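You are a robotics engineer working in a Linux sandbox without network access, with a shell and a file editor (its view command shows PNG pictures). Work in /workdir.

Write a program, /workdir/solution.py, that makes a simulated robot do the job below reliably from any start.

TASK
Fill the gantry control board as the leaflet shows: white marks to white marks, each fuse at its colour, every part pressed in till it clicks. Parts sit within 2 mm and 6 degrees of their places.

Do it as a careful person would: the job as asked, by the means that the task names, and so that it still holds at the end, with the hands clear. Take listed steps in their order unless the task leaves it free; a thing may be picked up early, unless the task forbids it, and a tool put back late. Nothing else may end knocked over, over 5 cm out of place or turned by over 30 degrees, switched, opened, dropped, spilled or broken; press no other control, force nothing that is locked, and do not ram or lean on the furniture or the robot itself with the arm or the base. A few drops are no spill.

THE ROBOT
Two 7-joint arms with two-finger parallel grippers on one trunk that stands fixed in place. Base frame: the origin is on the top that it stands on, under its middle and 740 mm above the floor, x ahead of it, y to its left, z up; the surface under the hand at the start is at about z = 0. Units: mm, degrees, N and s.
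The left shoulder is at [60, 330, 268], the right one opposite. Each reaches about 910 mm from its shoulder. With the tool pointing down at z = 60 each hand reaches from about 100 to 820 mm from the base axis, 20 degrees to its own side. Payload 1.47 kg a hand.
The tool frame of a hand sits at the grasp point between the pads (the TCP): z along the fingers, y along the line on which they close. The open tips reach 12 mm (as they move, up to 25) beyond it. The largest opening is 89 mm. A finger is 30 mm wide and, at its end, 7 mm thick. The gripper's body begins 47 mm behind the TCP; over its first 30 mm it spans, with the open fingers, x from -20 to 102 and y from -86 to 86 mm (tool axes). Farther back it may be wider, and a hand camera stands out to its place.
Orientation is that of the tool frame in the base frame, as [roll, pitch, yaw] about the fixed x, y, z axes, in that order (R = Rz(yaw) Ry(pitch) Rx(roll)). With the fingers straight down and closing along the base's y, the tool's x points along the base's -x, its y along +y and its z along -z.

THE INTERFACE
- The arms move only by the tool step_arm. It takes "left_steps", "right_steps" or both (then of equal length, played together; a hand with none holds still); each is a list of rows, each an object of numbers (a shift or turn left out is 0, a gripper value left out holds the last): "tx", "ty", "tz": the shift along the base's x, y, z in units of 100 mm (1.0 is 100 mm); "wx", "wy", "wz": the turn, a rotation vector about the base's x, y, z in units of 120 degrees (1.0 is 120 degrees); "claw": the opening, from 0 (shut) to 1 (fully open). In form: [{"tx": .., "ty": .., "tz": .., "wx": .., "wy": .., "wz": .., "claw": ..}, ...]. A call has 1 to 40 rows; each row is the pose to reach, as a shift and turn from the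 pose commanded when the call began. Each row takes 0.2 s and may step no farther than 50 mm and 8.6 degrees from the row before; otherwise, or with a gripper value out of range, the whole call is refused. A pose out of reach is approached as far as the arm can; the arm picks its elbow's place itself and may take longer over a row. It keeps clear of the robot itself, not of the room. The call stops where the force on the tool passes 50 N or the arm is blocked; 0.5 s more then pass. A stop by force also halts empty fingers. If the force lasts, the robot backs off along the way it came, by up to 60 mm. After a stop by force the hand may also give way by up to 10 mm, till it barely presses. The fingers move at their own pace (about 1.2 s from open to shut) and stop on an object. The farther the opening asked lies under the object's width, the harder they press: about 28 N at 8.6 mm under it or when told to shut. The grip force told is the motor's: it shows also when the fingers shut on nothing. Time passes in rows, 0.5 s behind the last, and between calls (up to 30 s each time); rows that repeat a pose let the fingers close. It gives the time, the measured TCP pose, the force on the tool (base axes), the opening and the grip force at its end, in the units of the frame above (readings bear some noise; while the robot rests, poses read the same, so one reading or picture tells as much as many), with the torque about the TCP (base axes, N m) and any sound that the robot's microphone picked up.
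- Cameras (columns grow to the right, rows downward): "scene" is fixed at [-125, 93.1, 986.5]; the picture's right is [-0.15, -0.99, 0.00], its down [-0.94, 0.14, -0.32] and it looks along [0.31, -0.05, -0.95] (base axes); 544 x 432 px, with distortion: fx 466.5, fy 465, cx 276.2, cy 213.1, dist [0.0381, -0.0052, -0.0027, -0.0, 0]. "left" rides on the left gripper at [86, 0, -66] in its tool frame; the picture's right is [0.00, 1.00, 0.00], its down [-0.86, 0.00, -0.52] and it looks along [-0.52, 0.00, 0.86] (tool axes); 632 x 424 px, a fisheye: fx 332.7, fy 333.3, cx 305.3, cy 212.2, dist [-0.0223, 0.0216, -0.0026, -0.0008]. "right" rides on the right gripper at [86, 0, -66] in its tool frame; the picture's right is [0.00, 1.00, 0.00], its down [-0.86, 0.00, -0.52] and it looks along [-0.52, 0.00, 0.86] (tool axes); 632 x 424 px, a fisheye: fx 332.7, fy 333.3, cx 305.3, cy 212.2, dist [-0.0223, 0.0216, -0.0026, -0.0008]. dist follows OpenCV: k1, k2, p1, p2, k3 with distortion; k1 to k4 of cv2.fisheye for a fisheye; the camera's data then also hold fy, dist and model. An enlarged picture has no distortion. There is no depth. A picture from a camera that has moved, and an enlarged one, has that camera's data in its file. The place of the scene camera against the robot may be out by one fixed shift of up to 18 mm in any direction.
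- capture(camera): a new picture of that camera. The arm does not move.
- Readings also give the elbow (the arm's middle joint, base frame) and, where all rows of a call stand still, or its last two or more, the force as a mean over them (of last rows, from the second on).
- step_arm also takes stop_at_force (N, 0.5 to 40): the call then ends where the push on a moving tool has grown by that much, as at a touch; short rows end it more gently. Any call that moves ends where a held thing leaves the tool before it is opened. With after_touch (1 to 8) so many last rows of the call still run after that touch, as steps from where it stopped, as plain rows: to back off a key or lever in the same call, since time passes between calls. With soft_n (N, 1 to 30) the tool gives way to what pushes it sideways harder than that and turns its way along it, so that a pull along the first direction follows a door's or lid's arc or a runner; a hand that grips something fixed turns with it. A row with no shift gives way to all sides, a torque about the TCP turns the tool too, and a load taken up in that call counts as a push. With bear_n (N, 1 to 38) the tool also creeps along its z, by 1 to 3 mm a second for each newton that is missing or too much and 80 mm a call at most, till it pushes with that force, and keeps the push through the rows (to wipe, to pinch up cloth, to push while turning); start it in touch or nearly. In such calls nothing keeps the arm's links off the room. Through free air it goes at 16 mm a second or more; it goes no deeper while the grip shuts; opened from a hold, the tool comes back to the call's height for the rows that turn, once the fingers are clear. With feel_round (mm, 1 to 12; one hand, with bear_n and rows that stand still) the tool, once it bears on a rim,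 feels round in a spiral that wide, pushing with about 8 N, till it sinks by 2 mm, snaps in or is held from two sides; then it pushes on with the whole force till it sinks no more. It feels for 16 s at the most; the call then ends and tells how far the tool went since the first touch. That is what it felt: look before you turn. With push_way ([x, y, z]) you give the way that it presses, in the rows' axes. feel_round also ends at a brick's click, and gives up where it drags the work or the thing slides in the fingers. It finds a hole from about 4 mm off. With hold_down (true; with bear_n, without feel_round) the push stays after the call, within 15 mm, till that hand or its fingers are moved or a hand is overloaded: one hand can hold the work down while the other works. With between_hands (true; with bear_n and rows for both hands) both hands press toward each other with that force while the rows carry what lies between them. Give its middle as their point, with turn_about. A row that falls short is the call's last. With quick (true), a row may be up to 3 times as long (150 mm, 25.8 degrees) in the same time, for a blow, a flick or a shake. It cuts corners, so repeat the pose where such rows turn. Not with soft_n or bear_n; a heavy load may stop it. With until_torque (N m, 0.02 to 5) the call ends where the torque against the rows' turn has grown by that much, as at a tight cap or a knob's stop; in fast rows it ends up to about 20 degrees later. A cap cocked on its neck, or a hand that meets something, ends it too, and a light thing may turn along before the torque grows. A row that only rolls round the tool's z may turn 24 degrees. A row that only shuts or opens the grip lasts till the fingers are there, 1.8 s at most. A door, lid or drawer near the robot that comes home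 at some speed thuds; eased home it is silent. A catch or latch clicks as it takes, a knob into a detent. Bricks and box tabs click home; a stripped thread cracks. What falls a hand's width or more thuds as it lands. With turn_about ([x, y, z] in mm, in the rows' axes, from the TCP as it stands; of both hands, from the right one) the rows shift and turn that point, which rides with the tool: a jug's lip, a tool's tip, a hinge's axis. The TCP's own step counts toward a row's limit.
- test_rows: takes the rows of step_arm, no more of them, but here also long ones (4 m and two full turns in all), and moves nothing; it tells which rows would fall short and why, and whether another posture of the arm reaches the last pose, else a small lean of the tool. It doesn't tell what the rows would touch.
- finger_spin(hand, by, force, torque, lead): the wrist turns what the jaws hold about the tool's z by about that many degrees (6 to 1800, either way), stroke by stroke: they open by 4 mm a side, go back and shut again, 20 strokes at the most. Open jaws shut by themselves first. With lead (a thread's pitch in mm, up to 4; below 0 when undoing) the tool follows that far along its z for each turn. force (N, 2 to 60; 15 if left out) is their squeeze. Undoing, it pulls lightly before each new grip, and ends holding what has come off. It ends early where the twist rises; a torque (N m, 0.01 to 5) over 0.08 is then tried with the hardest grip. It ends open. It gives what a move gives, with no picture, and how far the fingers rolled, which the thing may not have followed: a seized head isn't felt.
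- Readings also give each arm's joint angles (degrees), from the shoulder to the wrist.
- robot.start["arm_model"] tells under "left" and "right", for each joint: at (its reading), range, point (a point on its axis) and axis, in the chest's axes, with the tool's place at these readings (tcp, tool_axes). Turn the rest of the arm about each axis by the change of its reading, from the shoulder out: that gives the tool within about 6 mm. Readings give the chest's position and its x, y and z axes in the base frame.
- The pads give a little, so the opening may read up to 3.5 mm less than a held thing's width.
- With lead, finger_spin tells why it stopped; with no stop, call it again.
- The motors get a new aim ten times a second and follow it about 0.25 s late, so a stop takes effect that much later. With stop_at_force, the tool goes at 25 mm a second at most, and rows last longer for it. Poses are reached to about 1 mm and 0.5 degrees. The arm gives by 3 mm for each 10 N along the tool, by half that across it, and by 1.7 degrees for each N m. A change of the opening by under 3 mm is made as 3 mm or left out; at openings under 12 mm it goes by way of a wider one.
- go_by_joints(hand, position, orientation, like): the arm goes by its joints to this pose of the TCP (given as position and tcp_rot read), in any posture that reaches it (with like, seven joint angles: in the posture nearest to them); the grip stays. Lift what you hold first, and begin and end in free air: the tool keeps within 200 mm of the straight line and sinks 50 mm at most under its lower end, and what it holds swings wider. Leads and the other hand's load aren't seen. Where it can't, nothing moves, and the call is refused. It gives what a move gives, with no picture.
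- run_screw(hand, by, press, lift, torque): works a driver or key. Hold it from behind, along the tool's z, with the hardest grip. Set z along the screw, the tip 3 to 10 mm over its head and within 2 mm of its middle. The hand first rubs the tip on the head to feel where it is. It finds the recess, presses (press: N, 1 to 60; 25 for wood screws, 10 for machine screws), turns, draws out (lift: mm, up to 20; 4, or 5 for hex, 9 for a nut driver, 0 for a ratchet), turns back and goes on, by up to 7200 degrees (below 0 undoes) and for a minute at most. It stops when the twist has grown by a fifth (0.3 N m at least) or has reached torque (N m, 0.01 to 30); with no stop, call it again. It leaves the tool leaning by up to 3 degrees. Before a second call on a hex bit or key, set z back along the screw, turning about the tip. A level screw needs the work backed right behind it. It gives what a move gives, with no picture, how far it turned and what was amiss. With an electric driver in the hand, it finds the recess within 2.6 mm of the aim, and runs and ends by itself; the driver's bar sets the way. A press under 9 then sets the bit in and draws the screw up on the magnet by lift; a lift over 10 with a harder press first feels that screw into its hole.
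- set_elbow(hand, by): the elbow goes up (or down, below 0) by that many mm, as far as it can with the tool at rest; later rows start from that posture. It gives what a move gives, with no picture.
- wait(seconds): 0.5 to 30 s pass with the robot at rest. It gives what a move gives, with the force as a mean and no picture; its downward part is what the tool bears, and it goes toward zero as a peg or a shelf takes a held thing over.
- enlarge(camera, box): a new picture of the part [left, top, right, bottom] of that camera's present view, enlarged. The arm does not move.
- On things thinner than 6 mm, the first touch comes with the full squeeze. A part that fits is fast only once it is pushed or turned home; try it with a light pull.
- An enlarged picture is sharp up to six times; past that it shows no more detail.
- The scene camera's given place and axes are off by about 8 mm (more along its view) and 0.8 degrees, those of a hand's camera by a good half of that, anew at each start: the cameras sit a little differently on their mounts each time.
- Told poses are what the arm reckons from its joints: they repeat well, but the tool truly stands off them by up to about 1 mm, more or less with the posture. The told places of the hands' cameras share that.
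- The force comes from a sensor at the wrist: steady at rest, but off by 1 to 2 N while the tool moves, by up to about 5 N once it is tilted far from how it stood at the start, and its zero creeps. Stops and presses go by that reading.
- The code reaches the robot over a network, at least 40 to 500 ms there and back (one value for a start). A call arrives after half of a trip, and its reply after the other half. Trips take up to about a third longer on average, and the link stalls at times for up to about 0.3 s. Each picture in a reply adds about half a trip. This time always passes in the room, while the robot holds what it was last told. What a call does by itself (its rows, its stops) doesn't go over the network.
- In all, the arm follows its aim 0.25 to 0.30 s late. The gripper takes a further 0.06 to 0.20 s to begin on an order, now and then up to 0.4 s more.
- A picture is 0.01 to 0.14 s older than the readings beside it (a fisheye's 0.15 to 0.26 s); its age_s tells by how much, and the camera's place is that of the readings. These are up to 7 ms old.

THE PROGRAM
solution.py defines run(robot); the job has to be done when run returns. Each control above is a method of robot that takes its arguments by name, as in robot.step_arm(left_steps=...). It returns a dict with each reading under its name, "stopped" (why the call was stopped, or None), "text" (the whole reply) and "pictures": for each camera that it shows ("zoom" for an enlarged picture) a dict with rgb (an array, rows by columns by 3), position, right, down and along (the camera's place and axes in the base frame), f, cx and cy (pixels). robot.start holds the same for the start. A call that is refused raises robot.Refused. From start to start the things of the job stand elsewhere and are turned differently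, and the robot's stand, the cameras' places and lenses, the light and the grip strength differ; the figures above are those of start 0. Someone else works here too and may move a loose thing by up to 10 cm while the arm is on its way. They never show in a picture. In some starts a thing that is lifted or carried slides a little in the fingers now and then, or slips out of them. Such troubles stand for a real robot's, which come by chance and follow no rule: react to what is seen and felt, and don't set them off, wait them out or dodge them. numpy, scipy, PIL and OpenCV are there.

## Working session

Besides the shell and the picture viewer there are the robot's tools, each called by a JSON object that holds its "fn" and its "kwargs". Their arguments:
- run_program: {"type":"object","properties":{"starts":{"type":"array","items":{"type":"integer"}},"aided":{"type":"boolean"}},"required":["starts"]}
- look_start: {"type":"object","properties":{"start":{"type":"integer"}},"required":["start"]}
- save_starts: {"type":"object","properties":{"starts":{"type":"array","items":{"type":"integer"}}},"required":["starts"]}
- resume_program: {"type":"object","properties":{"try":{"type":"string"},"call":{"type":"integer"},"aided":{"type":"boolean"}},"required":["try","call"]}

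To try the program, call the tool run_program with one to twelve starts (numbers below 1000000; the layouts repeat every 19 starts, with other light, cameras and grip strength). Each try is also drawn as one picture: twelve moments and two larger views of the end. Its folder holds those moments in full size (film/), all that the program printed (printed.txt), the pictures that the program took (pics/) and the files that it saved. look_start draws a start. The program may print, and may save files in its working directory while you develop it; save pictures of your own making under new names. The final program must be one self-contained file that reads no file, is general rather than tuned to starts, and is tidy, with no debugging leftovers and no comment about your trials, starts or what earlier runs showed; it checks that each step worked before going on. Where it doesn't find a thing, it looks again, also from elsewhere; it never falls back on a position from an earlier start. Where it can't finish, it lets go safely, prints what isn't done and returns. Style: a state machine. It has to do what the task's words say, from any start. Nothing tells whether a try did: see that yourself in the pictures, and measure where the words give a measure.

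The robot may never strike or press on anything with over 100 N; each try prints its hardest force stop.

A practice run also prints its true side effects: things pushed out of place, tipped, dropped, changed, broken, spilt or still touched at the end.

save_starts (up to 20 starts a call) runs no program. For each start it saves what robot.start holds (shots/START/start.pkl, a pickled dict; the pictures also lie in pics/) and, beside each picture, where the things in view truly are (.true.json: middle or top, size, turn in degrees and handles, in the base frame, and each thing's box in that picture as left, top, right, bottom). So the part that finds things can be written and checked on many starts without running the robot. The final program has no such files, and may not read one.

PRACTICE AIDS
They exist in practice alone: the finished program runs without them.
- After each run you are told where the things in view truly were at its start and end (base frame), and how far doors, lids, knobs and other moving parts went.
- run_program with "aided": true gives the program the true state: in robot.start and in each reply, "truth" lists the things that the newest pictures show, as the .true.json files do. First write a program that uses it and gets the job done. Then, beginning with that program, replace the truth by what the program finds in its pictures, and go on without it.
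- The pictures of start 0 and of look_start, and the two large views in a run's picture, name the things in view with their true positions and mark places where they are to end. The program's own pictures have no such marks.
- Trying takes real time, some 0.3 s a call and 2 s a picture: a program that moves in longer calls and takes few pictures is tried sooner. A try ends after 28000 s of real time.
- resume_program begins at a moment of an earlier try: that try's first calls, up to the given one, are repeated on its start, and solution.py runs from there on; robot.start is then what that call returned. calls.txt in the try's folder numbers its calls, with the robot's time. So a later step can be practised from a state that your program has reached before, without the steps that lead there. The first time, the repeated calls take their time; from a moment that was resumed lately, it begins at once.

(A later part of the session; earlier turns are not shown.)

```bash
cd /workdir; cat src/e_*.py src/f_*.py
```

```text
# ------------------------------------------------------- the robot's body

HANDS = ('left', 'right')
OTHER = {'left': 'right', 'right': 'left'}
SIDE = {'left': 1.0, 'right': -1.0}
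FULL_OPENING = 89.0
PAD_HALF_WIDTH, FINGER_THICKNESS = 15.0, 7.0
CAMERA_IN_TOOL = frame(np.column_stack([Y, unit((-0.855, 0, -0.519)), unit((-0.519, 0, 0.855))]), (86, 0, -66))
MAST = np.array([block((-110, 44), about(80), (0, 45)), block((-110, 48), about(48), (0, 100)),
                 block((-200, 0), about(48), (0, 1100))])
TABLE = block((-300, 900), about(2000), (-100, 0))[None]


def tip_reach(opening):
    """How far the fingertips stand beyond the TCP."""
    return 25.1 - 50 + np.sqrt(50 ** 2 - ((opening - 22) / 2) ** 2)


def finger_boxes(narrow, wide):
    """The room that the fingers take between two openings, in the tool's frame."""
    tip, inner, outer = tip_reach(np.clip(22, narrow, wide)), narrow / 2, wide / 2
    spans = [(about(2 * PAD_HALF_WIDTH), FINGER_THICKNESS, (tip - 41, tip)), (about(17), 13.0, (tip - 36, tip - 7))]
    return np.array([block(x, (side * inner, side * (outer + thickness)), z)
                     for x, thickness, z in spans for side in (1, -1)])


def palm_boxes(opening):
    """The gripper above its fingers, with the camera and the wrist, in the tool's frame."""
    return np.array([block(about(28), about(opening + 36), (-48, tip_reach(opening) - 34)),
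                     block(about(18), about(104 + 0.8 * opening), (-88, -24)),
                     block((-26, 33), about(104), (-100, -44)), block((-37, 37), about(104), (-150, -100)),
                     block((-58, -26), about(42), (-120, -75)), block((72, 110), about(46), (-100, -55)),
                     block((30, 85), about(14), (-128, -85))])


def finger_shape(opening):
    """What the fingers hide from a camera."""
    shape = Shape()
    for box in np.vstack([finger_boxes(opening, opening), palm_boxes(opening)[1:3]]):
        shape.box('black', *zip(box[:3] - box[3:6] - 1.0, box[:3] + box[3:6] + 1.0))
    return shape.finish(1000.0)


class Arm:
    """The kinematics of one arm, and balls that stand for its links."""

    # Each ball: the joints before it, its place when all joints read 0 (from the
    # arm's foot, y toward the robot's middle) and its radius.
    BALLS = ([(0, (0, 0, z), 73 if z < 60 else 66) for z in (10, 45, 85, 125, 160, 195)]
             + [(1, (0, y, z), 66) for y, z in ((0, 230), (-5, 270), (35, 268))]
             + [(2, (0, 72, z), 56) for z in (262, 305, 350, 395)] + [(2, (0, 15, 430), 56)]
             + [(3, (10, 0, 495), 52), (3, (52, 0, 561), 58), (4, (45, 55, 561), 50), (4, (45, -55, 561), 50)]
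             + [(4, (-25, 0, z), 48) for z in (640, 690, 740)]
             + [(5, (-25, 0, 790), 48), (5, (-25, 0, 845), 58), (5, (-25, 35, 900), 48), (5, (-25, -35, 900), 48)]
             + [(6, (-101, 0, z), 46) for z in (880, 920, 960, 1000)])

    def __init__(self, hand, start):
        model, chest = start['arm_model'][hand], np.array(start['chest position'])
        self.limits = np.array(model['range'], float)
        self.points, self.axes = np.array(model['point']) + chest, unit(model['axis'])
        links = self.links(-np.array(model['at']))
        self.tool = links[7] @ frame(squared_up(np.array(model['tool_axes']).T), np.array(model['tcp']) + chest)
        self.points = np.array([apply(link, point) for link, point in zip(links, self.points)])
        self.axes = np.array([link[:3, :3] @ axis for link, axis in zip(links, self.axes)])
        self.foot, self.side = self.points[0] * (1, 1, 0), SIDE[hand]
        self.ball_links = np.array([ball[0] for ball in self.BALLS])
        self.ball_places = np.array([ball[1] for ball in self.BALLS]) * (1, -self.side, 1) + self.foot
        self.radii = np.array([ball[2] for ball in self.BALLS], float)

    def links(self, joints):
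        links = [np.eye(4)]
        for point, axis, angle in zip(self.points, self.axes, np.radians(joints)):
            rotation = cv2.Rodrigues(axis * angle)[0]
            links.append(links[-1] @ frame(rotation, point - rotation @ point))
        return np.array(links)

    def pose(self, joints):
        return self.links(joints)[7] @ self.tool

    def balls(self, joints):
        links = self.links(joints)[self.ball_links]
        return (links[:, :3, :3] @ self.ball_places[..., None])[..., 0] + links[:, :3, 3]

    def solve(self, pose, near=None):
        """Joint angles for a tool pose, well inside their limits, or None. Without
        angles to stay near, the elbow is up and the wrist as straight as it can be."""
        if near is not None:
            return self.settle(pose, np.array(near, float), False)
        wrist = pose[:3, 3] - 220 * pose[:3, 2] - self.foot
        far = norm(wrist[:2])
        joints = np.array([-self.side * heading(wrist), (far - 330) / 8, 0, np.clip(215 - far / 4.5, 60, 170), 0, 50, 0])
        flange = self.links(joints)[4][:3, :3].T @ pose[:3, 2]
        options = []
        for roll, bend in itertools.product(range(-120, 121, 30), range(-20, 141, 20)):
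            trial = np.r_[0, 0, 0, 0, roll, bend]
            direction = turn(self.axes[4], roll)[:3, :3] @ turn(self.axes[5], bend)[:3, :3] @ self.tool[:3, 2]
            options.append((direction @ flange - abs(roll) / 3000, trial[4], trial[5]))
        joints[4:6] = max(options)[1:]
        rest = self.pose(joints)[:3, :3].T @ pose[:3, 0]
        joints[6] = heading(rest) * np.sign(self.axes[6] @ self.tool[:3, 2])
        return self.settle(pose, joints, True)

    def settle(self, pose, joints, straighten):
        ease = np.array([1, 1, 0.5, 1, 0.8, 1, 1])
        for count in range(40):
            links = self.links(joints)
            now = links[7] @ self.tool
            error = np.r_[(pose - now)[:3, 3] / 300, cv2.Rodrigues(pose[:3, :3] @ now[:3, :3].T)[0].ravel()]
            shaping = straighten and count < 8
            if norm(error) < 1e-3 and not shaping:
                inside = (joints > self.limits[:, 0] + (6, 4, 6, 8, 6, 4, 8)) & (joints < self.limits[:, 1] - (6, 4, 6, 3, 6, 4, 8))
                return joints if inside.all() else None
            spin = (links[:7, :3, :3] @ self.axes[..., None])[..., 0]
            pivots = (links[:7, :3, :3] @ self.points[..., None])[..., 0] + links[:7, :3, 3]
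            slopes = np.c_[np.cross(spin, now[:3, 3] - pivots) / 300, spin].T * ease
            wish = -np.radians(joints) * (0, 0, 0.8, 0, 0.05, 0, 0) * shaping
            step = wish + slopes.T @ np.linalg.solve(slopes @ slopes.T + 1e-4 * np.eye(6), error - slopes @ wish)
            joints = joints + np.degrees(ease * step * min(1.0, 0.5 / max(np.abs(step).max(), 1e-9)))
            if straighten:
                joints[[0, 2, 4, 6]] = wrap(joints[[0, 2, 4, 6]])
        return None


# ------------------------------------------------------------ the controls

class Trouble(Exception):
    """A step did not work as planned."""


class Refusal(Trouble):
    """The robot would not make a move."""


class Stopped(Trouble):
    """A move was cut short by a force or by a part that left the fingers."""


def works(step, *arguments):
    """Try a step that has alternatives. A move that was cut short is still a trouble."""
    try:
        step(*arguments)
    except Stopped:
        raise
    except Trouble:
        return False
    return True


def pose_arguments(pose):
    with warnings.catch_warnings():
        warnings.simplefilter('ignore')
        angles = Rotation.from_matrix(pose[:3, :3]).as_euler('xyz', degrees=True)
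    return {'position': pose[:3, 3].tolist(), 'orientation': angles.tolist()}


class Rig:
    """The robot's controls and cameras in terms of poses, and what it last reported."""

    def __init__(self, robot):
        self.robot, self.reading = robot, dict(robot.start)
        self.arms = {hand: Arm(hand, robot.start) for hand in HANDS}
        self.lenses = {hand: robot.start['pictures'][hand] for hand in HANDS}
        self.aim = {hand: self.tool(hand) for hand in HANDS}
        self.mount = {hand: inverse(self.tool(hand)) @ told_camera(self.lenses[hand]) for hand in HANDS}
        self.correction = {hand: np.eye(4) for hand in HANDS}
        self.at_rest, self.clicks, self.pops = True, 0, []

    def tool(self, hand):
        rotation = Rotation.from_euler('xyz', self.reading[hand + '_tcp_rot'], degrees=True)
        return frame(rotation.as_matrix(), self.reading[hand + '_position'])

    def camera(self, hand):
        return self.tool(hand) @ self.mount[hand] @ self.correction[hand]

    def joints(self, hand):
        return np.array(self.reading[hand + '_joint angles'], float)

    def opening(self, hand):
        return float(self.reading[hand + '_gripper_width'])

    def call(self, control, **arguments):
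        try:
            reply = getattr(self.robot, control)(**arguments)
        except self.robot.Refused as refusal:
            raise Refusal(f'{control} was refused: {refusal}') from None
        self.reading.update(reply)
        heard = str(reply.get('heard'))
        self.clicks += 'snap' in heard or 'click' in heard
        if 'pop' in heard:
            self.pops += [self.tool(hand)[:3, 3] for hand in HANDS]
        return reply

    def rest(self):
        if not self.at_rest:
            self.call('wait', seconds=0.5)
            self.at_rest = True

    def rows(self, hand, pose, pace, easing=1.0):
        """The rows of a straight way from the commanded pose, of about pace mm each; with easing they shorten."""
        start = self.aim[hand]
        way = untwist(frame(pose[:3, :3] @ start[:3, :3].T, (pose - start)[:3, 3]))
        count = int(np.clip(np.ceil(max(norm(way[:3]) / pace, easing * norm(way[3:]) / 6)), 1, 36))
        shares = 1 - np.linspace(1, 0, count + 1)[1:] ** easing
        return [dict(zip(('tx', 'ty', 'tz', 'wx', 'wy', 'wz'), (share * way / np.repeat((100, 120), 3)).tolist()))
                for share in shares]

    def step(self, hand, rows, pose=None, **options):
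        """Play rows that end at this pose. Tells why they were stopped, if they were."""
        stopped = self.call('step_arm', **{hand + '_steps': rows}, **options)['stopped']
        self.at_rest = False
        self.aim[hand] = self.tool(hand) if stopped or pose is None else pose
        return stopped

    def glide(self, hand, pose, pace=30.0):
        """Go straight to a pose through free air."""
        stopped = self.step(hand, self.rows(hand, pose, pace), pose)
        self.check_arrival(hand, pose, stopped, 8.0)

    def feel(self, hand, pose, force=4.0):
        """Go straight to a pose ever more slowly, but stop at a touch. Tells whether there was one."""
        return bool(self.step(hand, self.rows(hand, pose, 3.0, 1.6), pose, stop_at_force=force))

    def creep(self, hand, way, force):
        """Go some way very slowly, but stop where something resists with a force."""
        legs = int(norm(way) / 30) + 1
        for _ in range(legs):
            pose = moved(self.aim[hand], way / legs)
            if self.step(hand, self.rows(hand, pose, 1.0), pose, stop_at_force=force):
                return

    def bear(self, hand, force, rows, **options):
        """Press straight down with a force for a number of rows. Tells whether something clicked."""
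        clicks = self.clicks
        self.step(hand, [{'tz': 0.0}] * rows, bear_n=force, push_way=(-Z).tolist(), **options)
        return self.clicks > clicks

    def swing(self, hand, pose, joints):
        """Go to a pose by the joints."""
        stopped = self.call('go_by_joints', hand=hand, like=joints.tolist(), **pose_arguments(pose))['stopped']
        self.at_rest, self.aim[hand] = False, pose
        self.check_arrival(hand, pose, stopped)

    def check_arrival(self, hand, pose, stopped, slack=3.0):
        distance, angle = gap(self.tool(hand), pose)
        if stopped or max(distance, angle) > 2.0:
            self.aim[hand] = self.tool(hand)
        if stopped:
            raise Stopped(f'the {hand} hand was {stopped}')
        if max(distance, angle) > slack:
            raise Trouble(f'the {hand} hand ends {distance:.0f} mm from its aim')

    def reaches(self, hand, pose):
        """Whether the robot can go straight to this pose without meeting itself."""
        reply = self.robot.test_rows(**{hand + '_steps': self.rows(hand, pose, 15.0)})
        return 'every row is in reach' in reply['text']

    def grip(self, hand, opening):
        """Open or shut the fingers, and tell how far apart they end."""
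        row = {'claw': float(np.clip(opening / FULL_OPENING, 0, 1))}
        self.step(hand, [row, row], self.aim[hand])
        return self.opening(hand)

    def pixel(self, hand, point):
        """Where a point shows in a hand's fisheye picture."""
        lens, local = self.lenses[hand], apply(inverse(self.camera(hand)), point)
        angle = np.arctan2(norm(local[:2]), local[2])
        bent = angle * (1 + np.asarray(lens['dist']) @ angle ** np.arange(2, 9, 2))
        return bent * unit(local[:2]) * (lens['f'], lens['fy']) + (lens['cx'], lens['cy'])

    def look(self, hand, point, radius):
        """An enlarged picture of what lies within a radius of a point."""
        self.rest()
        lens = self.lenses[hand]
        size = np.array(lens['rgb'].shape[1::-1])
        half = np.minimum(lens['f'] * np.arctan2(radius, norm(point - self.camera(hand)[:3, 3])), size / 2)
        middle = np.clip(self.pixel(hand, point), half, size - half)
        box = np.r_[middle - half, middle + half].round().astype(int).tolist()
        picture = self.call('enlarge', camera=hand, box=box)['pictures']['zoom']
        fingers = (finger_shape(self.opening(hand)), self.tool(hand))
        return View(picture, self.camera(hand), [fingers])
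```

```bash
cd /workdir; cat src/g_*.py
```

```text
# ------------------------------------------------ the table and the way over it

@dataclass(eq=False)
class Part:
    kind: Kind
    pose: np.ndarray
    worth: float = 1.0
    support: float = 1.0

    @property
    def middle(self):
        return apply(self.pose, self.kind.shape.middle)

    @property
    def hull(self):
        return apply(self.pose, self.kind.shape.hull)

    @property
    def boxes(self):
        return posed(self.pose, self.kind.shape.boxes)


@dataclass
class Bench:
    """What is known to be on the table."""
    board: np.ndarray = None
    leaflet: np.ndarray = None
    holder: np.ndarray = None
    loose: list = field(default_factory=list)
    doubtful: list = field(default_factory=list)
    seated: dict = field(default_factory=dict)

    def tall_things(self):
        leaflet = block((380, 900), about(2000), (0, 270)) if self.leaflet is None else posed(self.leaflet, LEAFLET_BOXES)
        return np.vstack([MAST, leaflet] + ([] if self.board is None else [posed(shift(*self.board[:3, 3]), SURROUNDINGS)]))

    def furniture(self):
        """The boxes of the table, the board and the holder."""
        return np.vstack([TABLE] + [posed(pose, own) for pose, own in ((self.board, BOARD_BOXES), (self.holder, HOLDER.boxes))
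                                    if pose is not None])

    def floor(self, point):
        """The height of what a thing at this point would lie on."""
        boxes = self.furniture()
        local = ((point - boxes[:, :3])[:, None] @ boxes[:, 6:].reshape(-1, 3, 3))[:, 0]
        return (boxes[:, 2] + boxes[:, 5])[(np.abs(local) < boxes[:, 3:6])[:, :2].all(1)].max(initial=0.0)

    def off_board(self, point):
        """How far a point lies beside the board."""
        return norm(np.maximum(np.abs(apply(inverse(self.board), point)) - BOARD.high, 0)[:2])

    def crowding(self, socket):
        """The loose parts that lie on the board close to a socket."""
        seated = Part(socket.kind, self.board @ socket.seat).boxes
        return [part for part in self.loose if self.off_board(part.middle) < 5 and least_gap(part.boxes, seated) < 20]

    def clashes(self, part):
        """Whether a part cannot be where it seems, as a socket or a seated part takes that room."""
        taken = np.vstack([posed(self.board, BOARD.boxes[1:]), *(other.boxes for other in self.seated.values())])
        return least_gap(part.boxes[part.kind.shape.boxes[:, 2] > 0], taken) < -5

    def grounded(self, part):
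        """The part with its lowest point on the floor, if it seems to be near it."""
        lowest = min(part.hull, key=lambda corner: corner[2])
        above = min((lowest[2] - floor for floor in (0.0, self.floor(lowest), self.floor(part.middle))), key=abs)
        return replace(part, pose=moved(part.pose, -above * Z)) if abs(above) < 3.5 else part

    def obstacles(self, but=None):
        """The boxes of all that is known, the table's first."""
        parts = [part.boxes for part in (*self.loose, *self.seated.values()) if part is not but]
        return np.vstack([self.furniture(), self.tall_things(), *parts])


def gaps_to(boxes, obstacles, far):
    """The gap between a set of boxes and each obstacle, or far where it is larger."""
    near = (point_gaps(boxes[:, :3], obstacles) - np.linalg.norm(boxes[:, 3:6], axis=1)[:, None]) < far
    gaps = np.full(len(obstacles), float(far))
    if near.any():
        gaps[near.any(0)] = np.minimum(box_gaps(boxes[near.any(1)], obstacles[near.any(0)]).min(0), far)
    return gaps


def least_gap(boxes, obstacles, far=60.0):
    return gaps_to(boxes, obstacles, far).min()


def gaps_along(boxes, ways, obstacles):
    """The least gap between a set of boxes and the obstacles after each of these shifts."""
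    shifted = boxes + np.pad(ways, ((0, 0), (0, 12)))[:, None]
    return box_gaps(shifted.reshape(-1, 15), obstacles).reshape(len(ways), -1).min(1)


def ball_gap(first, first_radii, second, second_radii):
    return (np.linalg.norm(first[:, None] - second, axis=2) - first_radii[:, None] - second_radii).min()


def hand_boxes(opening):
    return np.vstack([finger_boxes(opening, opening), palm_boxes(opening)])


OPEN_HAND = hand_boxes(FULL_OPENING)


class Mover:
    """Plans and makes the arms' moves through free air."""

    # An idle arm waits turned a little or far outward, whichever leaves the other one room.
    PARKED = np.array([[-20.0, -30, 0, 130, 0, 80, 0], [-90.0, 0, 0, 103, 0, 90, 0]])
    READY = np.array([30.0, -25, 0, 120, 0, 85, 0])
    AIR = 12.0
    CRUISING_HEIGHT = 60.0
    LEAST_ELBOW_BEND = 42.0

    def __init__(self, rig, bench):
        self.rig, self.bench = rig, bench
        self.held = {hand: None for hand in HANDS}
        self.postures = {}

    def body(self, hand):
        """The boxes of a hand and of what it holds, in the tool's frame."""
        boxes = hand_boxes(self.rig.opening(hand))
        return boxes if self.held[hand] is None else np.vstack([boxes, self.held[hand].boxes])

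    def arm_room(self, hand, joints):
        """How far the links of an arm stay from the table and the tall things on it."""
        arm = self.rig.arms[hand]
        things = np.vstack([self.bench.tall_things(), block((-300, 900), about(2000), (-100, 35))])
        moving = arm.ball_links >= 3
        return (point_gaps(arm.balls(joints)[moving], things).min(1) - arm.radii[moving]).min()

    def own_room(self, hand, joints, body):
        """How far a hand and its forearm stay from that arm's foot and upper arm."""
        arm = self.rig.arms[hand]
        balls, inner, outer = arm.balls(joints), arm.ball_links <= 2, arm.ball_links >= 5
        return min(ball_gap(balls[inner], arm.radii[inner], balls[outer], arm.radii[outer]),
                   (point_gaps(balls[inner], posed(arm.pose(joints), body)).min(1) - arm.radii[inner]).min())

    def room_between(self, hand, joints, body, other_joints, other_body):
        """How far the links of each arm stay from the other arm and its hand."""
        arm, other = self.rig.arms[hand], self.rig.arms[OTHER[hand]]
        balls, other_balls = arm.balls(joints), other.balls(other_joints)
        return min(ball_gap(balls, arm.radii, other_balls, other.radii),
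                   (point_gaps(balls, posed(other.pose(other_joints), other_body)).min(1) - arm.radii).min(),
                   (point_gaps(other_balls, posed(arm.pose(joints), body)).min(1) - other.radii).min())

    def posture(self, hand, pose, body):
        """Joint angles for a pose while the other arm is parked, and a cost for how near
        they come to the joints' limits and the arms to each other; or None."""
        arm, key = self.rig.arms[hand], (hand, *(pose[:3, 3] // 20), *(10 * pose[:3, :3]).round().ravel())
        if key not in self.postures:
            self.postures[key] = arm.solve(pose)
        joints = None if self.postures[key] is None else arm.solve(pose, self.postures[key])
        if joints is None or joints[3] < self.LEAST_ELBOW_BEND or self.arm_room(hand, joints) < self.AIR / 2:
            return None
        own = self.own_room(hand, joints, body)
        between = max(self.room_between(hand, joints, body, parked, OPEN_HAND) for parked in self.PARKED)
        if own < -10 or between < 2:
            return None
        spare = np.minimum(joints - arm.limits[:, 0], arm.limits[:, 1] - joints)
        cramped = np.maximum(0, 1 - spare / (30, 15, 30, 12, 30, 20, 35))
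        tight = np.maximum(0, [(20 - own) / 10, (25 - between) / 10, min(25 - joints[5], 40) / 20, (65 - joints[3]) / 15])
        return joints, 3 * cramped @ cramped + tight @ tight

    def way_test(self, hand, start, end):
        """A test of whether the arm can swing between two postures on its way from start to end. It has to
        keep off what is known, and above what else may lie about but for a steep way up and down."""
        arm, other = self.rig.arms[hand], OTHER[hand]
        body, other_body = self.body(hand), self.body(other)
        obstacles = np.vstack([self.bench.obstacles(), posed(self.rig.tool(other), other_body)])
        ends = [posed(arm.pose(joints), body) for joints in (start, end)]

        def room(joints):
            return np.r_[gaps_to(posed(arm.pose(joints), body), obstacles, self.AIR + 2),
                         self.arm_room(hand, joints), self.own_room(hand, joints, body),
                         self.room_between(hand, joints, body, self.rig.joints(other), other_body)]

        def high_enough(joints):
            boxes = posed(arm.pose(joints), body)
            allowed = [box_gaps(at, TABLE)[:, 0] - 10 + 1.2 * np.linalg.norm((boxes - at)[:, :2], axis=1) for at in ends]
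            return (box_gaps(boxes, TABLE)[:, 0] > np.minimum(np.minimum(*allowed), self.CRUISING_HEIGHT)).all()

        def is_free(first, second):
            count = int(np.abs((second - first) * (1, 1, 1, 1, 0.6, 0.6, 0.3)).max() / 2) + 3
            samples = np.linspace(first, second, count)[1:]
            return all((room(joints) > needed).all() and high_enough(joints) for k in (3, 1, 2, 0) for joints in samples[k::4])

        needed = np.minimum(np.minimum(room(start), room(end)) - 1, self.AIR)
        needed[-2:] -= 5
        return is_free

    def stops_near(self, hand, pose, joints):
        """Poses, with their joint angles, that may lead into or out of a pose: above it, behind it and toward the open."""
        arm = self.rig.arms[hand]
        slant = Z + unit((arm.pose(self.READY) - pose)[:3, 3] * (1, 1, 0))
        poses = [moved(pose, way) for way in (50 * Z, 130 * Z, -60 * pose[:3, 2], 40 * slant, 100 * slant)]
        return [stop for stop in ((pose, arm.solve(pose, joints)) for pose in poses) if stop[1] is not None]

    def route(self, hand, pose, joints):
        """The quickest chain of stops, each a pose with its joint angles, that leads to a pose in free air."""
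        arm, start = self.rig.arms[hand], (self.rig.aim[hand], self.rig.joints(hand))
        ready = [np.r_[first, self.READY[1:6], last] for first in (self.READY[0], -30) for last in (start[1][6], joints[6])]
        stops = [start, *self.stops_near(hand, *start), *((arm.pose(at), at) for at in ready),
                 *self.stops_near(hand, pose, joints), (pose, joints)]
        angles = np.array([stop[1] for stop in stops])
        seconds = 1 + np.abs(angles[:, None] - angles).max(2) / 40
        test = self.way_test(hand, start[1], joints)
        is_free = lru_cache(None)(lambda a, b: test(angles[a], angles[b]))
        while True:
            before, chain = dijkstra(seconds, indices=0, return_predecessors=True)[1], [len(stops) - 1]
            while chain[0] > 0:
                chain.insert(0, before[chain[0]])
            if chain[0] < 0:
                raise Trouble(f'the {hand} hand has no free way to {pose[:3, 3].round()}')
            blocked = next((leg for leg in zip(chain, chain[1:]) if not is_free(*leg)), None)
            if blocked is None:
                return [stops[i] for i in chain[1:]]
            seconds[blocked] = np.inf

    def swing(self, hand, pose, joints):
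        """Go one leg by the joints; in halves where it bends far or is refused, and a short piece then straight."""
        arm, now = self.rig.arms[hand], self.rig.joints(hand)
        path = np.array([arm.pose(at)[:3, 3] for at in np.linspace(now, joints, 13)])
        chord = np.linspace(path[0], path[-1], 13)
        if np.linalg.norm(path - chord, axis=1).max() < 150 and path[:, 2].min() > chord[:, 2].min() - 30:
            try:
                return self.rig.swing(hand, pose, joints)
            except Refusal:
                if np.abs(joints - now).max() < 20:
                    if not self.rig.reaches(hand, pose):
                        raise
                    return self.rig.glide(hand, pose)
        self.swing(hand, arm.pose((now + joints) / 2), (now + joints) / 2)
        return self.swing(hand, pose, joints)

    def travel(self, hand, pose, joints):
        """Take a hand to a pose while the other arm stays where it is."""
        for stop in self.route(hand, pose, joints):
            self.swing(hand, *stop)

    def park(self, hand, joints=PARKED[0]):
        now = self.rig.joints(hand)
        joints = np.r_[joints[:6], np.clip(now[6], -60, 60)]
        if np.abs(now - joints).max() > 8:
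            self.travel(hand, self.rig.arms[hand].pose(joints), joints)

    def go(self, hand, pose, joints):
        """Park the other arm out of the way, and take a hand to a pose."""
        other, body = OTHER[hand], self.body(hand)
        parked = max(self.PARKED, key=lambda parked: min(self.room_between(hand, joints, body, parked, OPEN_HAND), 50)
                     - abs(parked[0] - self.rig.joints(other)[0]) / 20)
        if not works(self.park, other, parked):
            self.park(hand)
            self.park(other, parked)
        self.travel(hand, pose, joints)

    def sight_is_free(self, hand, joints, eye, target):
        line = np.linspace(target, eye, 16)[1:-2]
        arms = [(self.rig.arms[hand], joints), (self.rig.arms[OTHER[hand]], self.PARKED[0])]
        things = MAST if self.bench.leaflet is None else self.bench.tall_things()
        return (point_gaps(line, things).min() > 5
                and all(ball_gap(line, np.zeros(len(line)), arm.balls(at), arm.radii) > 10 for arm, at in arms))

    def face(self, hand, target, distance, slants=(0, 15, 30), bearings=range(0, 360, 60), rolls=range(0, 360, 45)):
        """Turn a hand's camera on a point from a distance. It looks down at one of the
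        slants, from one of the bearings; a roll is the heading of the picture's rows."""
        body, now, obstacles = self.body(hand), self.rig.joints(hand), self.bench.obstacles()
        options = []
        for slant in slants:
            if len(options) > 2 and min(option[0] for option in options) < slant / 10:
                break
            for bearing, roll in itertools.product(bearings if slant else (0,), rolls):
                eye = target + distance * unit(Z + np.tan(np.radians(slant)) * level(bearing))
                pose = axes(level(roll), target - eye, eye) @ turn(X, 6) @ inverse(CAMERA_IN_TOOL)
                posture = least_gap(posed(pose, body), obstacles) > self.AIR and self.posture(hand, pose, body)
                if posture and self.own_room(hand, posture[0], body) > 25:
                    joints, strain = posture
                    hidden = not self.sight_is_free(hand, joints, eye, target)
                    options.append((strain + np.abs(joints - now).max() / 200 + slant / 10 + 5 * hidden, pose, joints))
        for _, pose, joints in sorted(options, key=lambda option: option[0])[:3]:
            if works(self.go, hand, pose, joints):
                return
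        raise Trouble(f'the {hand} camera cannot be turned on {target.round()}')
```

```bash
cd /workdir; cat src/h_*.py
```

```text
# ---------------------------------------------------------- finding things

LEAST_WORTH, SURE_WORTH = 0.22, 0.36
TONE_AXES = np.array([[0.3, 0.3, 0.3], [0.707, -0.707, 0], [0.408, 0.408, -0.816]], np.float32)


def tones(rgb):
    """Brightness and two colour figures, to which exposure and colour cast only add constants."""
    return np.log(np.asarray(rgb, np.float32) + 10) @ TONE_AXES.T


def tone_of(colour):
    return tones(PALETTE[colour]) - tones(PALETTE['table'])


def shrunk(view, point, half, pixel):
    """The tones of a square round a point, in pixels of this many mm and half of them each
    way, and a mask that is 0 where the view ends or something known stands in front."""
    step, centre = view.scale(point) * pixel, view.project(point)
    grid = centre + step * np.stack(np.meshgrid(*2 * [np.arange(-half, half + 1)]), -1)
    soft = cv2.GaussianBlur(view.rgb, (0, 0), 0.45 * step) if step > 1.5 else view.rgb
    clear = ((grid >= 0) & (grid <= view.size - 1)).all(2).astype(np.float32)
    for outline in view.outlines_before(point):
        cv2.fillConvexPoly(clear, cv2.convexHull(np.round((outline - centre) / step + half).astype(np.int32)), 0)
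    return tones(view.sample(soft, grid)), clear


def table_tone(image):
    """The tone of the bare table in a picture's light, from its dull half; as far as that is green, it is the board's."""
    flat, board = image.reshape(-1, 3), tone_of('laminate')
    dull = np.median(flat[np.argsort(np.linalg.norm(flat[:, 1:], axis=1))[:max(len(flat) // 2, 1)]], axis=0)
    return dull - np.clip(1.5 * dull[1] / board[1] - 0.4, 0, 1) * board


def correlations(image, clear, drawings, masks):
    """How well each drawing agrees, inside its mask, with each window of an image where that is clear."""
    size = (int(np.sqrt(masks.shape[1])),) * 2
    masks = masks / masks.sum(1, keepdims=True)
    weighted = drawings.transpose(0, 2, 1) * masks[:, None]

    def windows(values):
        return np.lib.stride_tricks.sliding_window_view(values, size, (0, 1)).reshape(-1, masks.shape[1])

    seen, valid = windows(image * clear[..., None]), np.ones_like(masks[:1]) if clear.all() else windows(clear)
    share = valid @ masks.T + 1e-6
    seen_mean = (seen @ masks.T).reshape(-1, 3, len(masks)) / share[:, None]
    drawn_mean = (valid @ weighted.reshape(-1, masks.shape[1]).T).reshape(len(valid), -1, 3).transpose(0, 2, 1) / share[:, None]
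    agreement = seen.reshape(len(seen) // 3, -1) @ weighted.reshape(len(masks), -1).T / share - (seen_mean * drawn_mean).sum(1)
    seen_spread = np.maximum(windows((image ** 2).sum(2) * clear) @ masks.T / share - (seen_mean ** 2).sum(1), 0) + 0.002
    drawn_spread = np.maximum(valid @ ((drawings ** 2).sum(2) * masks).T / share - (drawn_mean ** 2).sum(1), 0) + 1e-4
    scale = np.sqrt(np.sqrt(seen_spread * drawn_spread) * (seen_spread + drawn_spread) / 2)
    return agreement / scale * np.sqrt(np.minimum(share / 0.6, 1))


def likeness(view, shape, poses, slack, detail=16):
    """Compare a view with drawings of a shape at poses that share its middle, each shifted by up to slack
    mm. Gives each pose's best correlation and the pixel where its middle then shows."""
    middle, pixel = apply(poses[0], shape.middle), shape.span / detail
    half, reach, step = int(detail) + 3, int(np.ceil(slack / pixel)), view.scale(middle) * pixel
    size, centre = 2 * half + 1, view.project(middle)
    image, clear = shrunk(view, middle, half + reach, pixel)
    outside = clear > 0
    outside[2:-2, 2:-2] = False
    rim = image[outside] if outside.any() else image[0]
    table = table_tone(rim)
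    ground = np.exp(np.linalg.solve(TONE_AXES, np.median(rim, axis=0) - table + tones(PALETTE['table']))) - 10
    blank = np.tile(np.r_[np.maximum(ground, 0), 0].astype(np.float32), (4 * size, 4 * size, 1))
    drawings, masks = [], []
    for pose in poses:
        shade = 0.7 + 0.3 * np.maximum(shape.face_normals @ pose[2, :3], -0.5)
        values = np.c_[shape.face_colours * shade[:, None], np.ones(len(shade))].tolist()
        pixels = 4 * ((view.project(apply(pose, shape.face_corners)) - centre) / step + half) + 1.5
        canvas = shape.paint(blank.copy(), pixels, apply(inverse(pose), view.eye), values)
        canvas = cv2.GaussianBlur(cv2.resize(canvas, (size, size), interpolation=cv2.INTER_AREA), (3, 3), 0.55)
        drawings.append(tones(canvas[..., :3]).reshape(-1, 3))
        masks.append(np.minimum(cv2.blur(canvas[..., 3], (7, 7)) * 3, 1).ravel())
    scores = correlations(image - table, clear, np.array(drawings), np.array(masks))
    rows, columns = np.divmod(scores.argmax(0), 2 * reach + 1)
    return scores.max(0), centre + step * (np.c_[columns, rows] - reach)


def about_middle(shape, rotation, middle):
    """The pose with this rotation that puts a shape's middle at a point."""
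    return placed(rotation, middle) @ frame(None, -shape.middle)


def tipped(up):
    """A rotation that turns this direction of a shape upward."""
    return inverse(axes(X if abs(up[0]) < 0.9 else -Z, up))


def best_matches(view, shape, rotations, middle, slack, count, detail=16):
    """The poses that look most like what a view shows near a point; seen from above, they keep its height."""
    scores, pixels = likeness(view, shape, [about_middle(shape, r, middle) for r in rotations], slack, detail)
    chosen = []
    for i in np.argsort(-scores):
        if len(chosen) < count and all(gap(rotations[i], rotations[j])[1] > 25 for j in chosen):
            chosen.append(i)
    if lean(view.eye - middle) < 60:
        places = view.at_height(pixels, middle[2])
    else:
        places = view.eye + unit(view.rays(pixels)) * norm(middle - view.eye)
    return [(scores[i], about_middle(shape, rotations[i], places[i])) for i in chosen]


def strength_of(image, colour):
    """How much each pixel's tones look like a colour; green counts as far as it is brighter than the board's."""
    relative = image - table_tone(image)
    chroma, wanted = relative[..., 1:], tone_of(colour)[1:]
    if colour == 'black':
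        dark = -1.3 * image[..., 0] - 2 * np.maximum(np.linalg.norm(chroma, axis=2) - 0.15, 0)
        return cv2.morphologyEx(dark, cv2.MORPH_CLOSE, np.ones((5, 5)))
    if colour == 'green':
        red, green, blue = np.exp(relative @ np.linalg.inv(TONE_AXES).T).transpose(2, 0, 1)
        return np.clip(4 * (green - np.maximum(red, blue)) - 0.5, 0, 1)
    way = unit(wanted)
    return np.clip((chroma @ way - 1.2 * np.abs(chroma @ (-way[1], way[0]))) / (0.6 * norm(wanted)), 0, 1)


def blobs(view, colours, size, least=0.12):
    """The spots of these colours, about this many mm wide, that a view shows: their places a little
    above the table and their strengths, the strongest first. A piece of a line counts as weak."""
    width = size * view.scale(view.at_height(view.size / 2, 0))
    zoom = min(10.0 / width, 1.0)
    image, width = tones(cv2.resize(view.rgb, None, fx=zoom, fy=zoom, interpolation=cv2.INTER_AREA)), width * zoom
    strength = np.max([strength_of(image, colour) for colour in colours], axis=0).astype(np.float32)
    spot = cv2.GaussianBlur(strength, (0, 0), 0.3 * width) - cv2.GaussianBlur(strength, (0, 0), 0.9 * width)
    rows, columns = np.nonzero((spot == cv2.dilate(spot, np.ones((int(width) | 1,) * 2))) & (spot > least))
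    soft = cv2.GaussianBlur(strength, (0, 0), 0.5 * width)
    xx, xy, yy = (cv2.Sobel(soft, -1, 2 - n, n) for n in range(3))
    spot *= np.clip(1.2 - np.hypot(xx - yy, 2 * xy) / np.maximum(-xx - yy, 1e-6), 0.2, 1)
    order = np.argsort(-spot[rows, columns])
    pixels = (np.c_[columns, rows][order] + 0.5) * view.size[0] / image.shape[1] - 0.5
    return zip(view.at_height(pixels, 10), spot[rows, columns][order])


def on_level(pose, sink=0.3):
    """The stiffness for a thing that may only slide and turn on what it stands on."""
    return spring((6, 6, sink), (0.3, 0.3, 8), pose)


def find_flat(views, shape):
    """The pose of a large thing that lies flat on the table, or None."""
    matches, fits = [], []
    for view in views:
        middle = view.at_height(view.size / 2, shape.middle[2])
        turns = [turn(Z, a) for a in range(0, 360, 10)]
        matches += [(*match, view) for match in best_matches(view, shape, turns, middle, 130, 2, shape.span // 7)]
    for _, pose, view in sorted(matches, key=lambda match: -match[0])[:10]:
        turns = [turn(Z, heading(pose[:3, 0]) + a) for a in range(-10, 11, 2)]
        score, pose = best_matches(view, shape, turns, apply(pose, shape.middle), 20, 1, 40)[0]
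        fit = fit_edges([view], shape, pose, on_level(pose, 4), (5, 3, 1.5, 1))
        fits.append((fit.support * score * view.shows(apply(pose, shape.points)).mean(), fit.pose))
    worth, pose = max(fits, key=lambda fit: fit[0], default=(0, None))
    return pose if worth > 0.1 else None


def find_holder(views):
    """The holder's pose from the views of calibrated cameras, or None."""
    pose = find_flat(views, HOLDER)
    if pose is None:
        return None
    pose = shift(*pose[:2, 3]) @ turn(Z, heading(pose[:3, 0]))
    return fit_edges(views, HOLDER, pose, on_level(pose, 0.01), (6, 4, 2)).pose


def find_leaflet(views):
    """The pose of the leaflet, from the long step in brightness along its lower edge; or None."""
    cell, xs, ys = 3.0, np.arange(300, 760, 3.0), np.arange(-520, 720, 3.0)
    grid = np.stack(np.meshgrid(xs, ys, [0.0], indexing='ij'), -1).reshape(-1, 3)
    total, count = np.zeros((len(xs), len(ys)), np.float32), np.zeros((len(xs), len(ys)), np.float32)
    for view in views:
        image = tones(view.sample(view.smooth, view.project(grid).reshape(len(xs), len(ys), 2)))
        colourful = np.maximum(np.linalg.norm((image - table_tone(image))[..., 1:], axis=2) - 0.25, 0)
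        paper = 1.3 * image[..., 0] + 2 * image[..., 2] - 3 * colourful
        seen = cv2.erode(view.shows(grid).reshape(total.shape).astype(np.uint8), np.ones((9, 3)), borderValue=0)
        ahead = np.minimum(np.roll(paper, -1, 0), np.roll(paper, -3, 0))
        total += seen * np.clip(ahead - np.maximum(np.roll(paper, 1, 0), np.roll(paper, 3, 0)), 0, 0.3) / 0.3
        count += seen
    step, yaws, scores = total / np.maximum(count, 1), np.arange(-30, 31), []
    for yaw in yaws:
        kernel = np.zeros((101, 161), np.float32)
        for along in np.arange(-CARD_SIZE[1] / 2 - 24, CARD_SIZE[1] / 2 + 25, cell):
            row, column = np.round(along / cell * level(yaw + 90)[:2]).astype(int) + (50, 80)
            kernel[row, column] += cell / (CARD_SIZE[1] if abs(along) <= CARD_SIZE[1] / 2 else -60)
        scores.append(cv2.filter2D(step, -1, kernel, borderType=cv2.BORDER_CONSTANT))
    scores, fits = np.array(scores), []
    for _ in range(3):
        yaw, row, column = np.unravel_index(scores.argmax(), scores.shape)
        pose = shift(xs[row], ys[column]) @ turn(Z, yaws[yaw]) @ CARD_IN_LEAFLET
        fit = fit_edges(views, CARD, pose, on_level(pose), (8, 4))
        sides = [edges.match(fit.pose, 3.0)[1][edges.points[:, 0] > 10]
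                 for edges in (Edges(view, CARD, fit.pose, 4) for view in views) if len(edges.index)]
        fits.append((scores.max() * np.concatenate([[0], *sides]).mean(), fit.pose @ inverse(CARD_IN_LEAFLET)))
        scores[:, max(row - 12, 0):row + 13] = 0
    worth, pose = max(fits, key=lambda fit: fit[0])
    return pose if worth > 0.15 else None


def judged(views, kind, fit):
    """A fitted part, with how well its colours and edges agree with the views (0 to 1)."""
    alike = np.mean([likeness(view, kind.shape, [fit.pose], 0.1, 22)[0][0] for view in views])
    support = fit.support if len(views) == 1 else np.mean(
        [fit_edges([view], kind.shape, fit.pose, spring(0.5, 0.01), (0.8,)).support for view in views])
    return Part(kind, fit.pose, max(alike, 0) * support, support)


def part_at_rest(view, kind, pixel, bench, slack=9.0, thorough=False):
    """The part, lying or standing in a usual way, that best explains a view near a pixel."""
    shape, floor, matches = kind.shape, bench.floor(view.at_height(pixel, 12)), []
    rests = [(up, floor - ((shape.hull - shape.middle) @ up).min()) for up in kind.rests]
    if floor >= HOLDER.high[2]:
        rests.append((Z, floor + shape.middle[2]))
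    for up, height in rests:
        rotations = [turn(Z, a) @ tipped(up) for a in range(0, 360, 12)]
        matches += best_matches(view, shape, rotations, view.at_height(pixel, height), slack, 2)
    best = sorted(matches, key=lambda match: -match[0])[:10 if thorough else 3]
    fits = []
    for score, pose in best:
        if score > (0.3 if thorough else max(0.42, best[0][0] - 0.08)):
            rotations = [turn(Z, a) @ placed(pose, (0, 0, 0)) for a in range(-9, 10, 3)]
            pose = best_matches(view, shape, rotations, apply(pose, shape.middle), 1.5, 1, 28)[0][1]
            fits.append(fit_edges([view], shape, pose, resting(Part(kind, pose)), (1.4, 0.8, 0.5)))
    return max((judged([view], kind, fit) for fit in fits), key=lambda part: part.worth, default=None)


def meeting_point(views, pixels):
    """The point that lies nearest to the rays through a pixel of each view."""
    across = [np.eye(3) - np.outer(ray, ray) for ray in (unit(view.rays(pixel)) for view, pixel in zip(views, pixels))]
    return np.linalg.solve(sum(across), sum(matrix @ view.eye for matrix, view in zip(across, views)))


def part_anyhow(views, kind, middle):
    """The part, turned in any way, that best explains two views near a point."""
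    shape, fits, tried = kind.shape, [], []
    ups = [level(137.5 * i) * np.sqrt(1 - z * z) + z * Z for i, z in enumerate(np.linspace(-0.98, 0.98, 70))]
    rotations = [turn(Z, a) @ tipped(up) for up in ups if len(kind.turns) == 1 or up[1] > -0.1 for a in range(0, 360, 20)]
    found = [likeness(view, shape, [about_middle(shape, r, middle) for r in rotations], 8, 13) for view in views]
    for i in np.argsort(-sum(scores for scores, _ in found)):
        if len(tried) < 6 and all(gap(rotations[i], other)[1] > 25 for other in tried):
            tried.append(rotations[i])
            pose = about_middle(shape, rotations[i], meeting_point(views, [pixels[i] for _, pixels in found]))
            fits.append(fit_edges(views, shape, pose, spring(4, 15), (2.5, 1.8, 1.2, 0.8, 0.5)))
    return max((judged(views, kind, fit) for fit in fits), key=lambda part: part.worth)


def stripe_scores(view, pose, rolls):
    """How well the capacitor's sleeve shows its stripe after each of these rolls (in steps
    of 3 degrees): from 2 where it plainly does to -2 where it does not; 0 where that side is hidden."""
    normals = np.array([level(a) for a in range(0, 360, 3)])[:, None]
    points = apply(pose, 9.1 * normals + np.arange(2, 30)[:, None] * Z)
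    seen = (unit(view.eye - points) * (normals @ pose[:3, :3].T)).sum(2) > 0.25
    seen &= view.shows(points.reshape(-1, 3)).reshape(seen.shape)
    red, _, blue = np.log(view.sample(view.smooth, view.project(points)) + 10).transpose(2, 0, 1)

    def evidence(values, valid):
        return (np.clip(values, -1, 1) * valid).sum(1) / np.maximum(valid.sum(1), 10)

    pale = evidence(np.minimum((blue - red + 0.25) / 0.1, (blue - 3.8) / 0.3), seen)
    step, both = np.roll(blue, -1, 0) - np.roll(blue, 1, 0), np.roll(seen, -1, 0) & np.roll(seen, 1, 0)
    rising, falling = (evidence((way * step - 0.22) / 0.22, both) for way in (1, -1))
    inside = (np.asarray(rolls)[:, None] + np.arange(STRIPE[0], STRIPE[1] + 1, 3)) // 3 % 120
    broken = np.maximum(np.maximum(rising, falling), 0)[inside[:, 3:-3]].max(1)
    return pale[inside].mean(1) + (rising[inside[:, 0]] + falling[inside[:, -1]]) / 2 - broken


def rolled(views, part, stiffness, expected=None):
    """A round part turned about its axis as its stripe, or else its pins, show it. A pose
    that it is expected to have settles what the views leave open."""
    rolls = np.arange(-180, 180, 3)
    scores = sum(stripe_scores(view, part.pose, rolls) for view in views)
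    if expected is not None:
        scores += 0.6 * np.exp(-(wrap(rolls - heading(part.pose[:3, :3].T @ expected[:3, 0])) / 20) ** 2)
    best = scores.argmax()
    likely = [turn(Z, roll) for roll in rolls[(scores > scores[best] - 0.1) & ((rolls - rolls[best]) % 15 == 0)]]
    fits = [fit_edges(views, part.kind.shape, part.pose @ roll, turned_stiffness(stiffness, roll), (0.9, 0.5)) for roll in likely]
    return judged(views, part.kind, max(fits, key=lambda fit: fit.support))


def measure(views, kind, middle, bench):
    """The part near a point, from close views of it; or None."""
    guesses = [part for part in (part_at_rest(view, kind, view.project(middle), bench, 9, True) for view in views) if part]
    settled = [judged(views, kind, fit_edges(views, kind.shape, part.pose, resting(part))) for part in guesses]
    best = max(settled, key=lambda part: part.worth, default=Part(kind, about_middle(kind.shape, np.eye(4), middle), 0.0))
    if len(views) > 1:
        askew = [judged(views, kind, fit_edges(views, kind.shape, best.pose, spring(4, 15)))]
        if best.worth < 0.6:
            askew.append(part_anyhow(views, kind, middle))
        best = max([best] + [part for part in askew if part.worth > best.worth + 0.06], key=lambda part: part.worth)
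    if kind.round:
        best = rolled(views, best, loose_in_roll(best, spring(1, 2)))
    else:
        body = shift(*kind.holds[0].middle)
        flipped = [fit_edges(views, kind.shape, best.pose @ body @ turn(axis, 180) @ inverse(body), spring(1, 2)) for axis in (X, Y)]
        best = max([best] + [judged(views, kind, fit) for fit in flipped], key=lambda part: part.worth)
    return best if best.worth > SURE_WORTH or (best.worth > LEAST_WORTH and best.support > 0.7) else None


def followed(view, part, stiffness, rotations, slack):
    """A part fitted anew near its expected pose, from which it may have turned by one of these rotations."""
    shape, fits = part.kind.shape, []
    matches = best_matches(view, shape, [rotation @ placed(part.pose, (0, 0, 0)) for rotation in rotations], part.middle, slack, 2, 26)
    for pose in [part.pose] + [pose for _, pose in matches]:
        fits.append(fit_edges([view], shape, pose, stiffness, (1.6, 0.9, 0.5)))

    def likelihood(found):
        astray = (found.middle - part.middle) @ part.pose[:3, :3]
        return found.worth * np.exp(-astray @ stiffness[:3, :3] @ astray / 50)

    best = max((judged([view], part.kind, fit) for fit in fits), key=likelihood)
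    best.pose = min((best.pose @ turn(Z, a) for a in part.kind.turns), key=lambda pose: gap(pose, part.pose)[1])
    return rolled([view], best, stiffness, part.pose) if part.kind.round else best


def in_fingers(view, part, tool, play):
    """A held part fitted anew; play is how far it may have turned unnoticed. It is taken
    to sit as before, unless the view plainly shows that it has slid or turned."""
    shape, ray, closing = part.kind.shape, unit(part.middle - view.eye), tool[:3, 1]

    def stiffness(turning):
        return loose_in_roll(part, spring((1.2, 0.4, 1.2), (0.2, turning, 0.2), inverse(tool) @ part.pose))

    def fitted(pose, turning):
        return judged([view], part.kind, fit_edges([view], shape, pose, stiffness(turning), (1.6, 0.9, 0.5)))

    def slid(angles):
        rotations = [turn(closing, a) @ placed(part.pose, (0, 0, 0)) for a in angles]
        for _, pose in best_matches(view, shape, rotations, part.middle, 8, 2, 26):
            across = np.cross(apply(pose, shape.middle) - view.eye, closing)
            slide = across @ (view.eye - part.middle) / (across @ tool[:3, 2])
            yield about_middle(shape, pose, part.middle + slide * tool[:3, 2])

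    def preferred(old, poses, turning, gain, more_support):
        new = max((fitted(pose, turning) for pose in poses), key=lambda found: found.worth)
        return new if new.worth > gain * old.worth and new.support > old.support + more_support else old

    # Along the line of sight the old place is the surer one.
    best = fitted(part.pose, play)
    best.pose = moved(best.pose, -0.8 * ((best.middle - part.middle) @ ray) * ray)
    best = preferred(best, slid([0]), play, 1.06, -0.01)
    if best.support < 0.72:
        ways = [d * ray for d in (-10, -5, 5, 10)] + [d * tool[:3, 2] for d in (-3, 3, 6)]
        best = preferred(best, [*slid(range(-40, 41, 5)), *(moved(best.pose, way) for way in ways)], 3, 1.15, 0.08)
    return rolled([view], best, stiffness(play), part.pose) if part.kind.round else best


def loose_in_roll(part, stiffness):
    """The stiffness with a round part left free to turn about its axis."""
    if part.kind.round:
        stiffness[5, :] = stiffness[:, 5] = 0
        stiffness[5, 5] = 1 / 20 ** 2
    return stiffness


def resting(part):
    """The stiffness for a part at rest."""
    return loose_in_roll(part, on_level(part.pose, 0.5))


def spots_of(view, kind, others):
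    """The spots in a view that have the colour of a kind of part and are none of these others."""
    return [(spot, strength) for spot, strength in blobs(view, kind.colours, 1.1 * kind.shape.span)
            if view.shows(spot + 0.7 * kind.shape.span * np.array([0 * Z, X, Y, -X, -Y])) @ (2, 1, 1, 1, 1) >= 5
            and all(norm((spot - other.middle)[:2]) > 12 for other in others)]


def find_parts(view, kinds, bench):
    """The parts of these kinds that a view seems to show. A black part's spot takes in its shadow."""
    parts = [part_at_rest(view, kind, view.project(spot), bench, (0.7 if 'black' in kind.colours else 0.45) * kind.shape.span)
             for kind in kinds for spot, _ in spots_of(view, kind, bench.seated.values())[:18]]
    return [part for part in parts if part and part.worth > LEAST_WORTH]


def distinct(parts):
    """Of sightings that overlap, only the best."""
    kept = []
    for part in sorted(parts, key=lambda part: -part.worth):
        if all(norm((part.middle - other.middle)[:2]) > 0.42 * (part.kind.shape.span + other.kind.shape.span) for other in kept):
            kept.append(part)
    return kept


def board_in(view, board):
    """A fit of the board in one view, from a guess of its pose that may be some centimetres off."""
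    fits = [fit_edges([view], BOARD, board, spring(2, 0.5), (1.5, 0.8, 0.5))]
    turns, middle = [turn(Z, heading(board[:3, 0]) + a) for a in (-2, 0, 2)], apply(board, COARSE_BOARD.middle)
    for height in (0, -7, 7, -14, 14):
        if fits[-1].support < 0.65:
            _, guess = best_matches(view, COARSE_BOARD, turns, middle + height * Z, 22, 1, 44)[0]
            guess = fit_edges([view], BOARD, guess, spring(6, 0.7), (6, 5, 4, 3, 2)).pose
            fits.append(fit_edges([view], BOARD, guess, spring(2, 0.5), (1.5, 0.8, 0.5)))
    return max(fits, key=lambda fit: fit.support)


def calibrate(views, board):
    """The board's pose and each camera's error on its mount, from views of the board (with their
    hands) whose cameras stand as told. Each arm may also misjudge its own place a little."""
    def unpack(values):
        return shift(*values[:2]) @ turn(Z, values[2]), dict(zip(HANDS, values[3:].reshape(2, 9)))

    def misfits(values):
        pose, errors = unpack(values)
        apart = [untwist(inverse(moved(told, errors[hand][6:]) @ twist(errors[hand]) @ seen) @ pose)
                 for hand, told, seen in sights]
        return np.r_[(np.array(apart) / np.repeat((0.25, 0.12), 3)).ravel(),
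                     values[3:] / np.tile((5, 5, 9, 0.5, 0.5, 0.5, 0.7, 0.7, 0.1), 2)]

    cameras, values = [view.camera for _, view in views], np.r_[board[:2, 3], heading(board[:3, 0]), np.zeros(18)]
    for _ in range(3):
        (board, errors), sights = unpack(values), []
        for (hand, view), told in zip(views, cameras):
            view.camera = moved(told, errors[hand][6:]) @ twist(errors[hand])
            fit = board_in(view, board)
            if fit.support > 0.45:
                sights.append((hand, told, inverse(view.camera) @ fit.pose))
        if any(sum(sight[0] == hand for sight in sights) < 2 for hand in HANDS):
            raise Trouble('the cameras do not see the board well')
        values = least_squares(misfits, values, loss='soft_l1').x
    board, errors = unpack(values)
    return board, {hand: twist(errors[hand]) for hand in HANDS}
```

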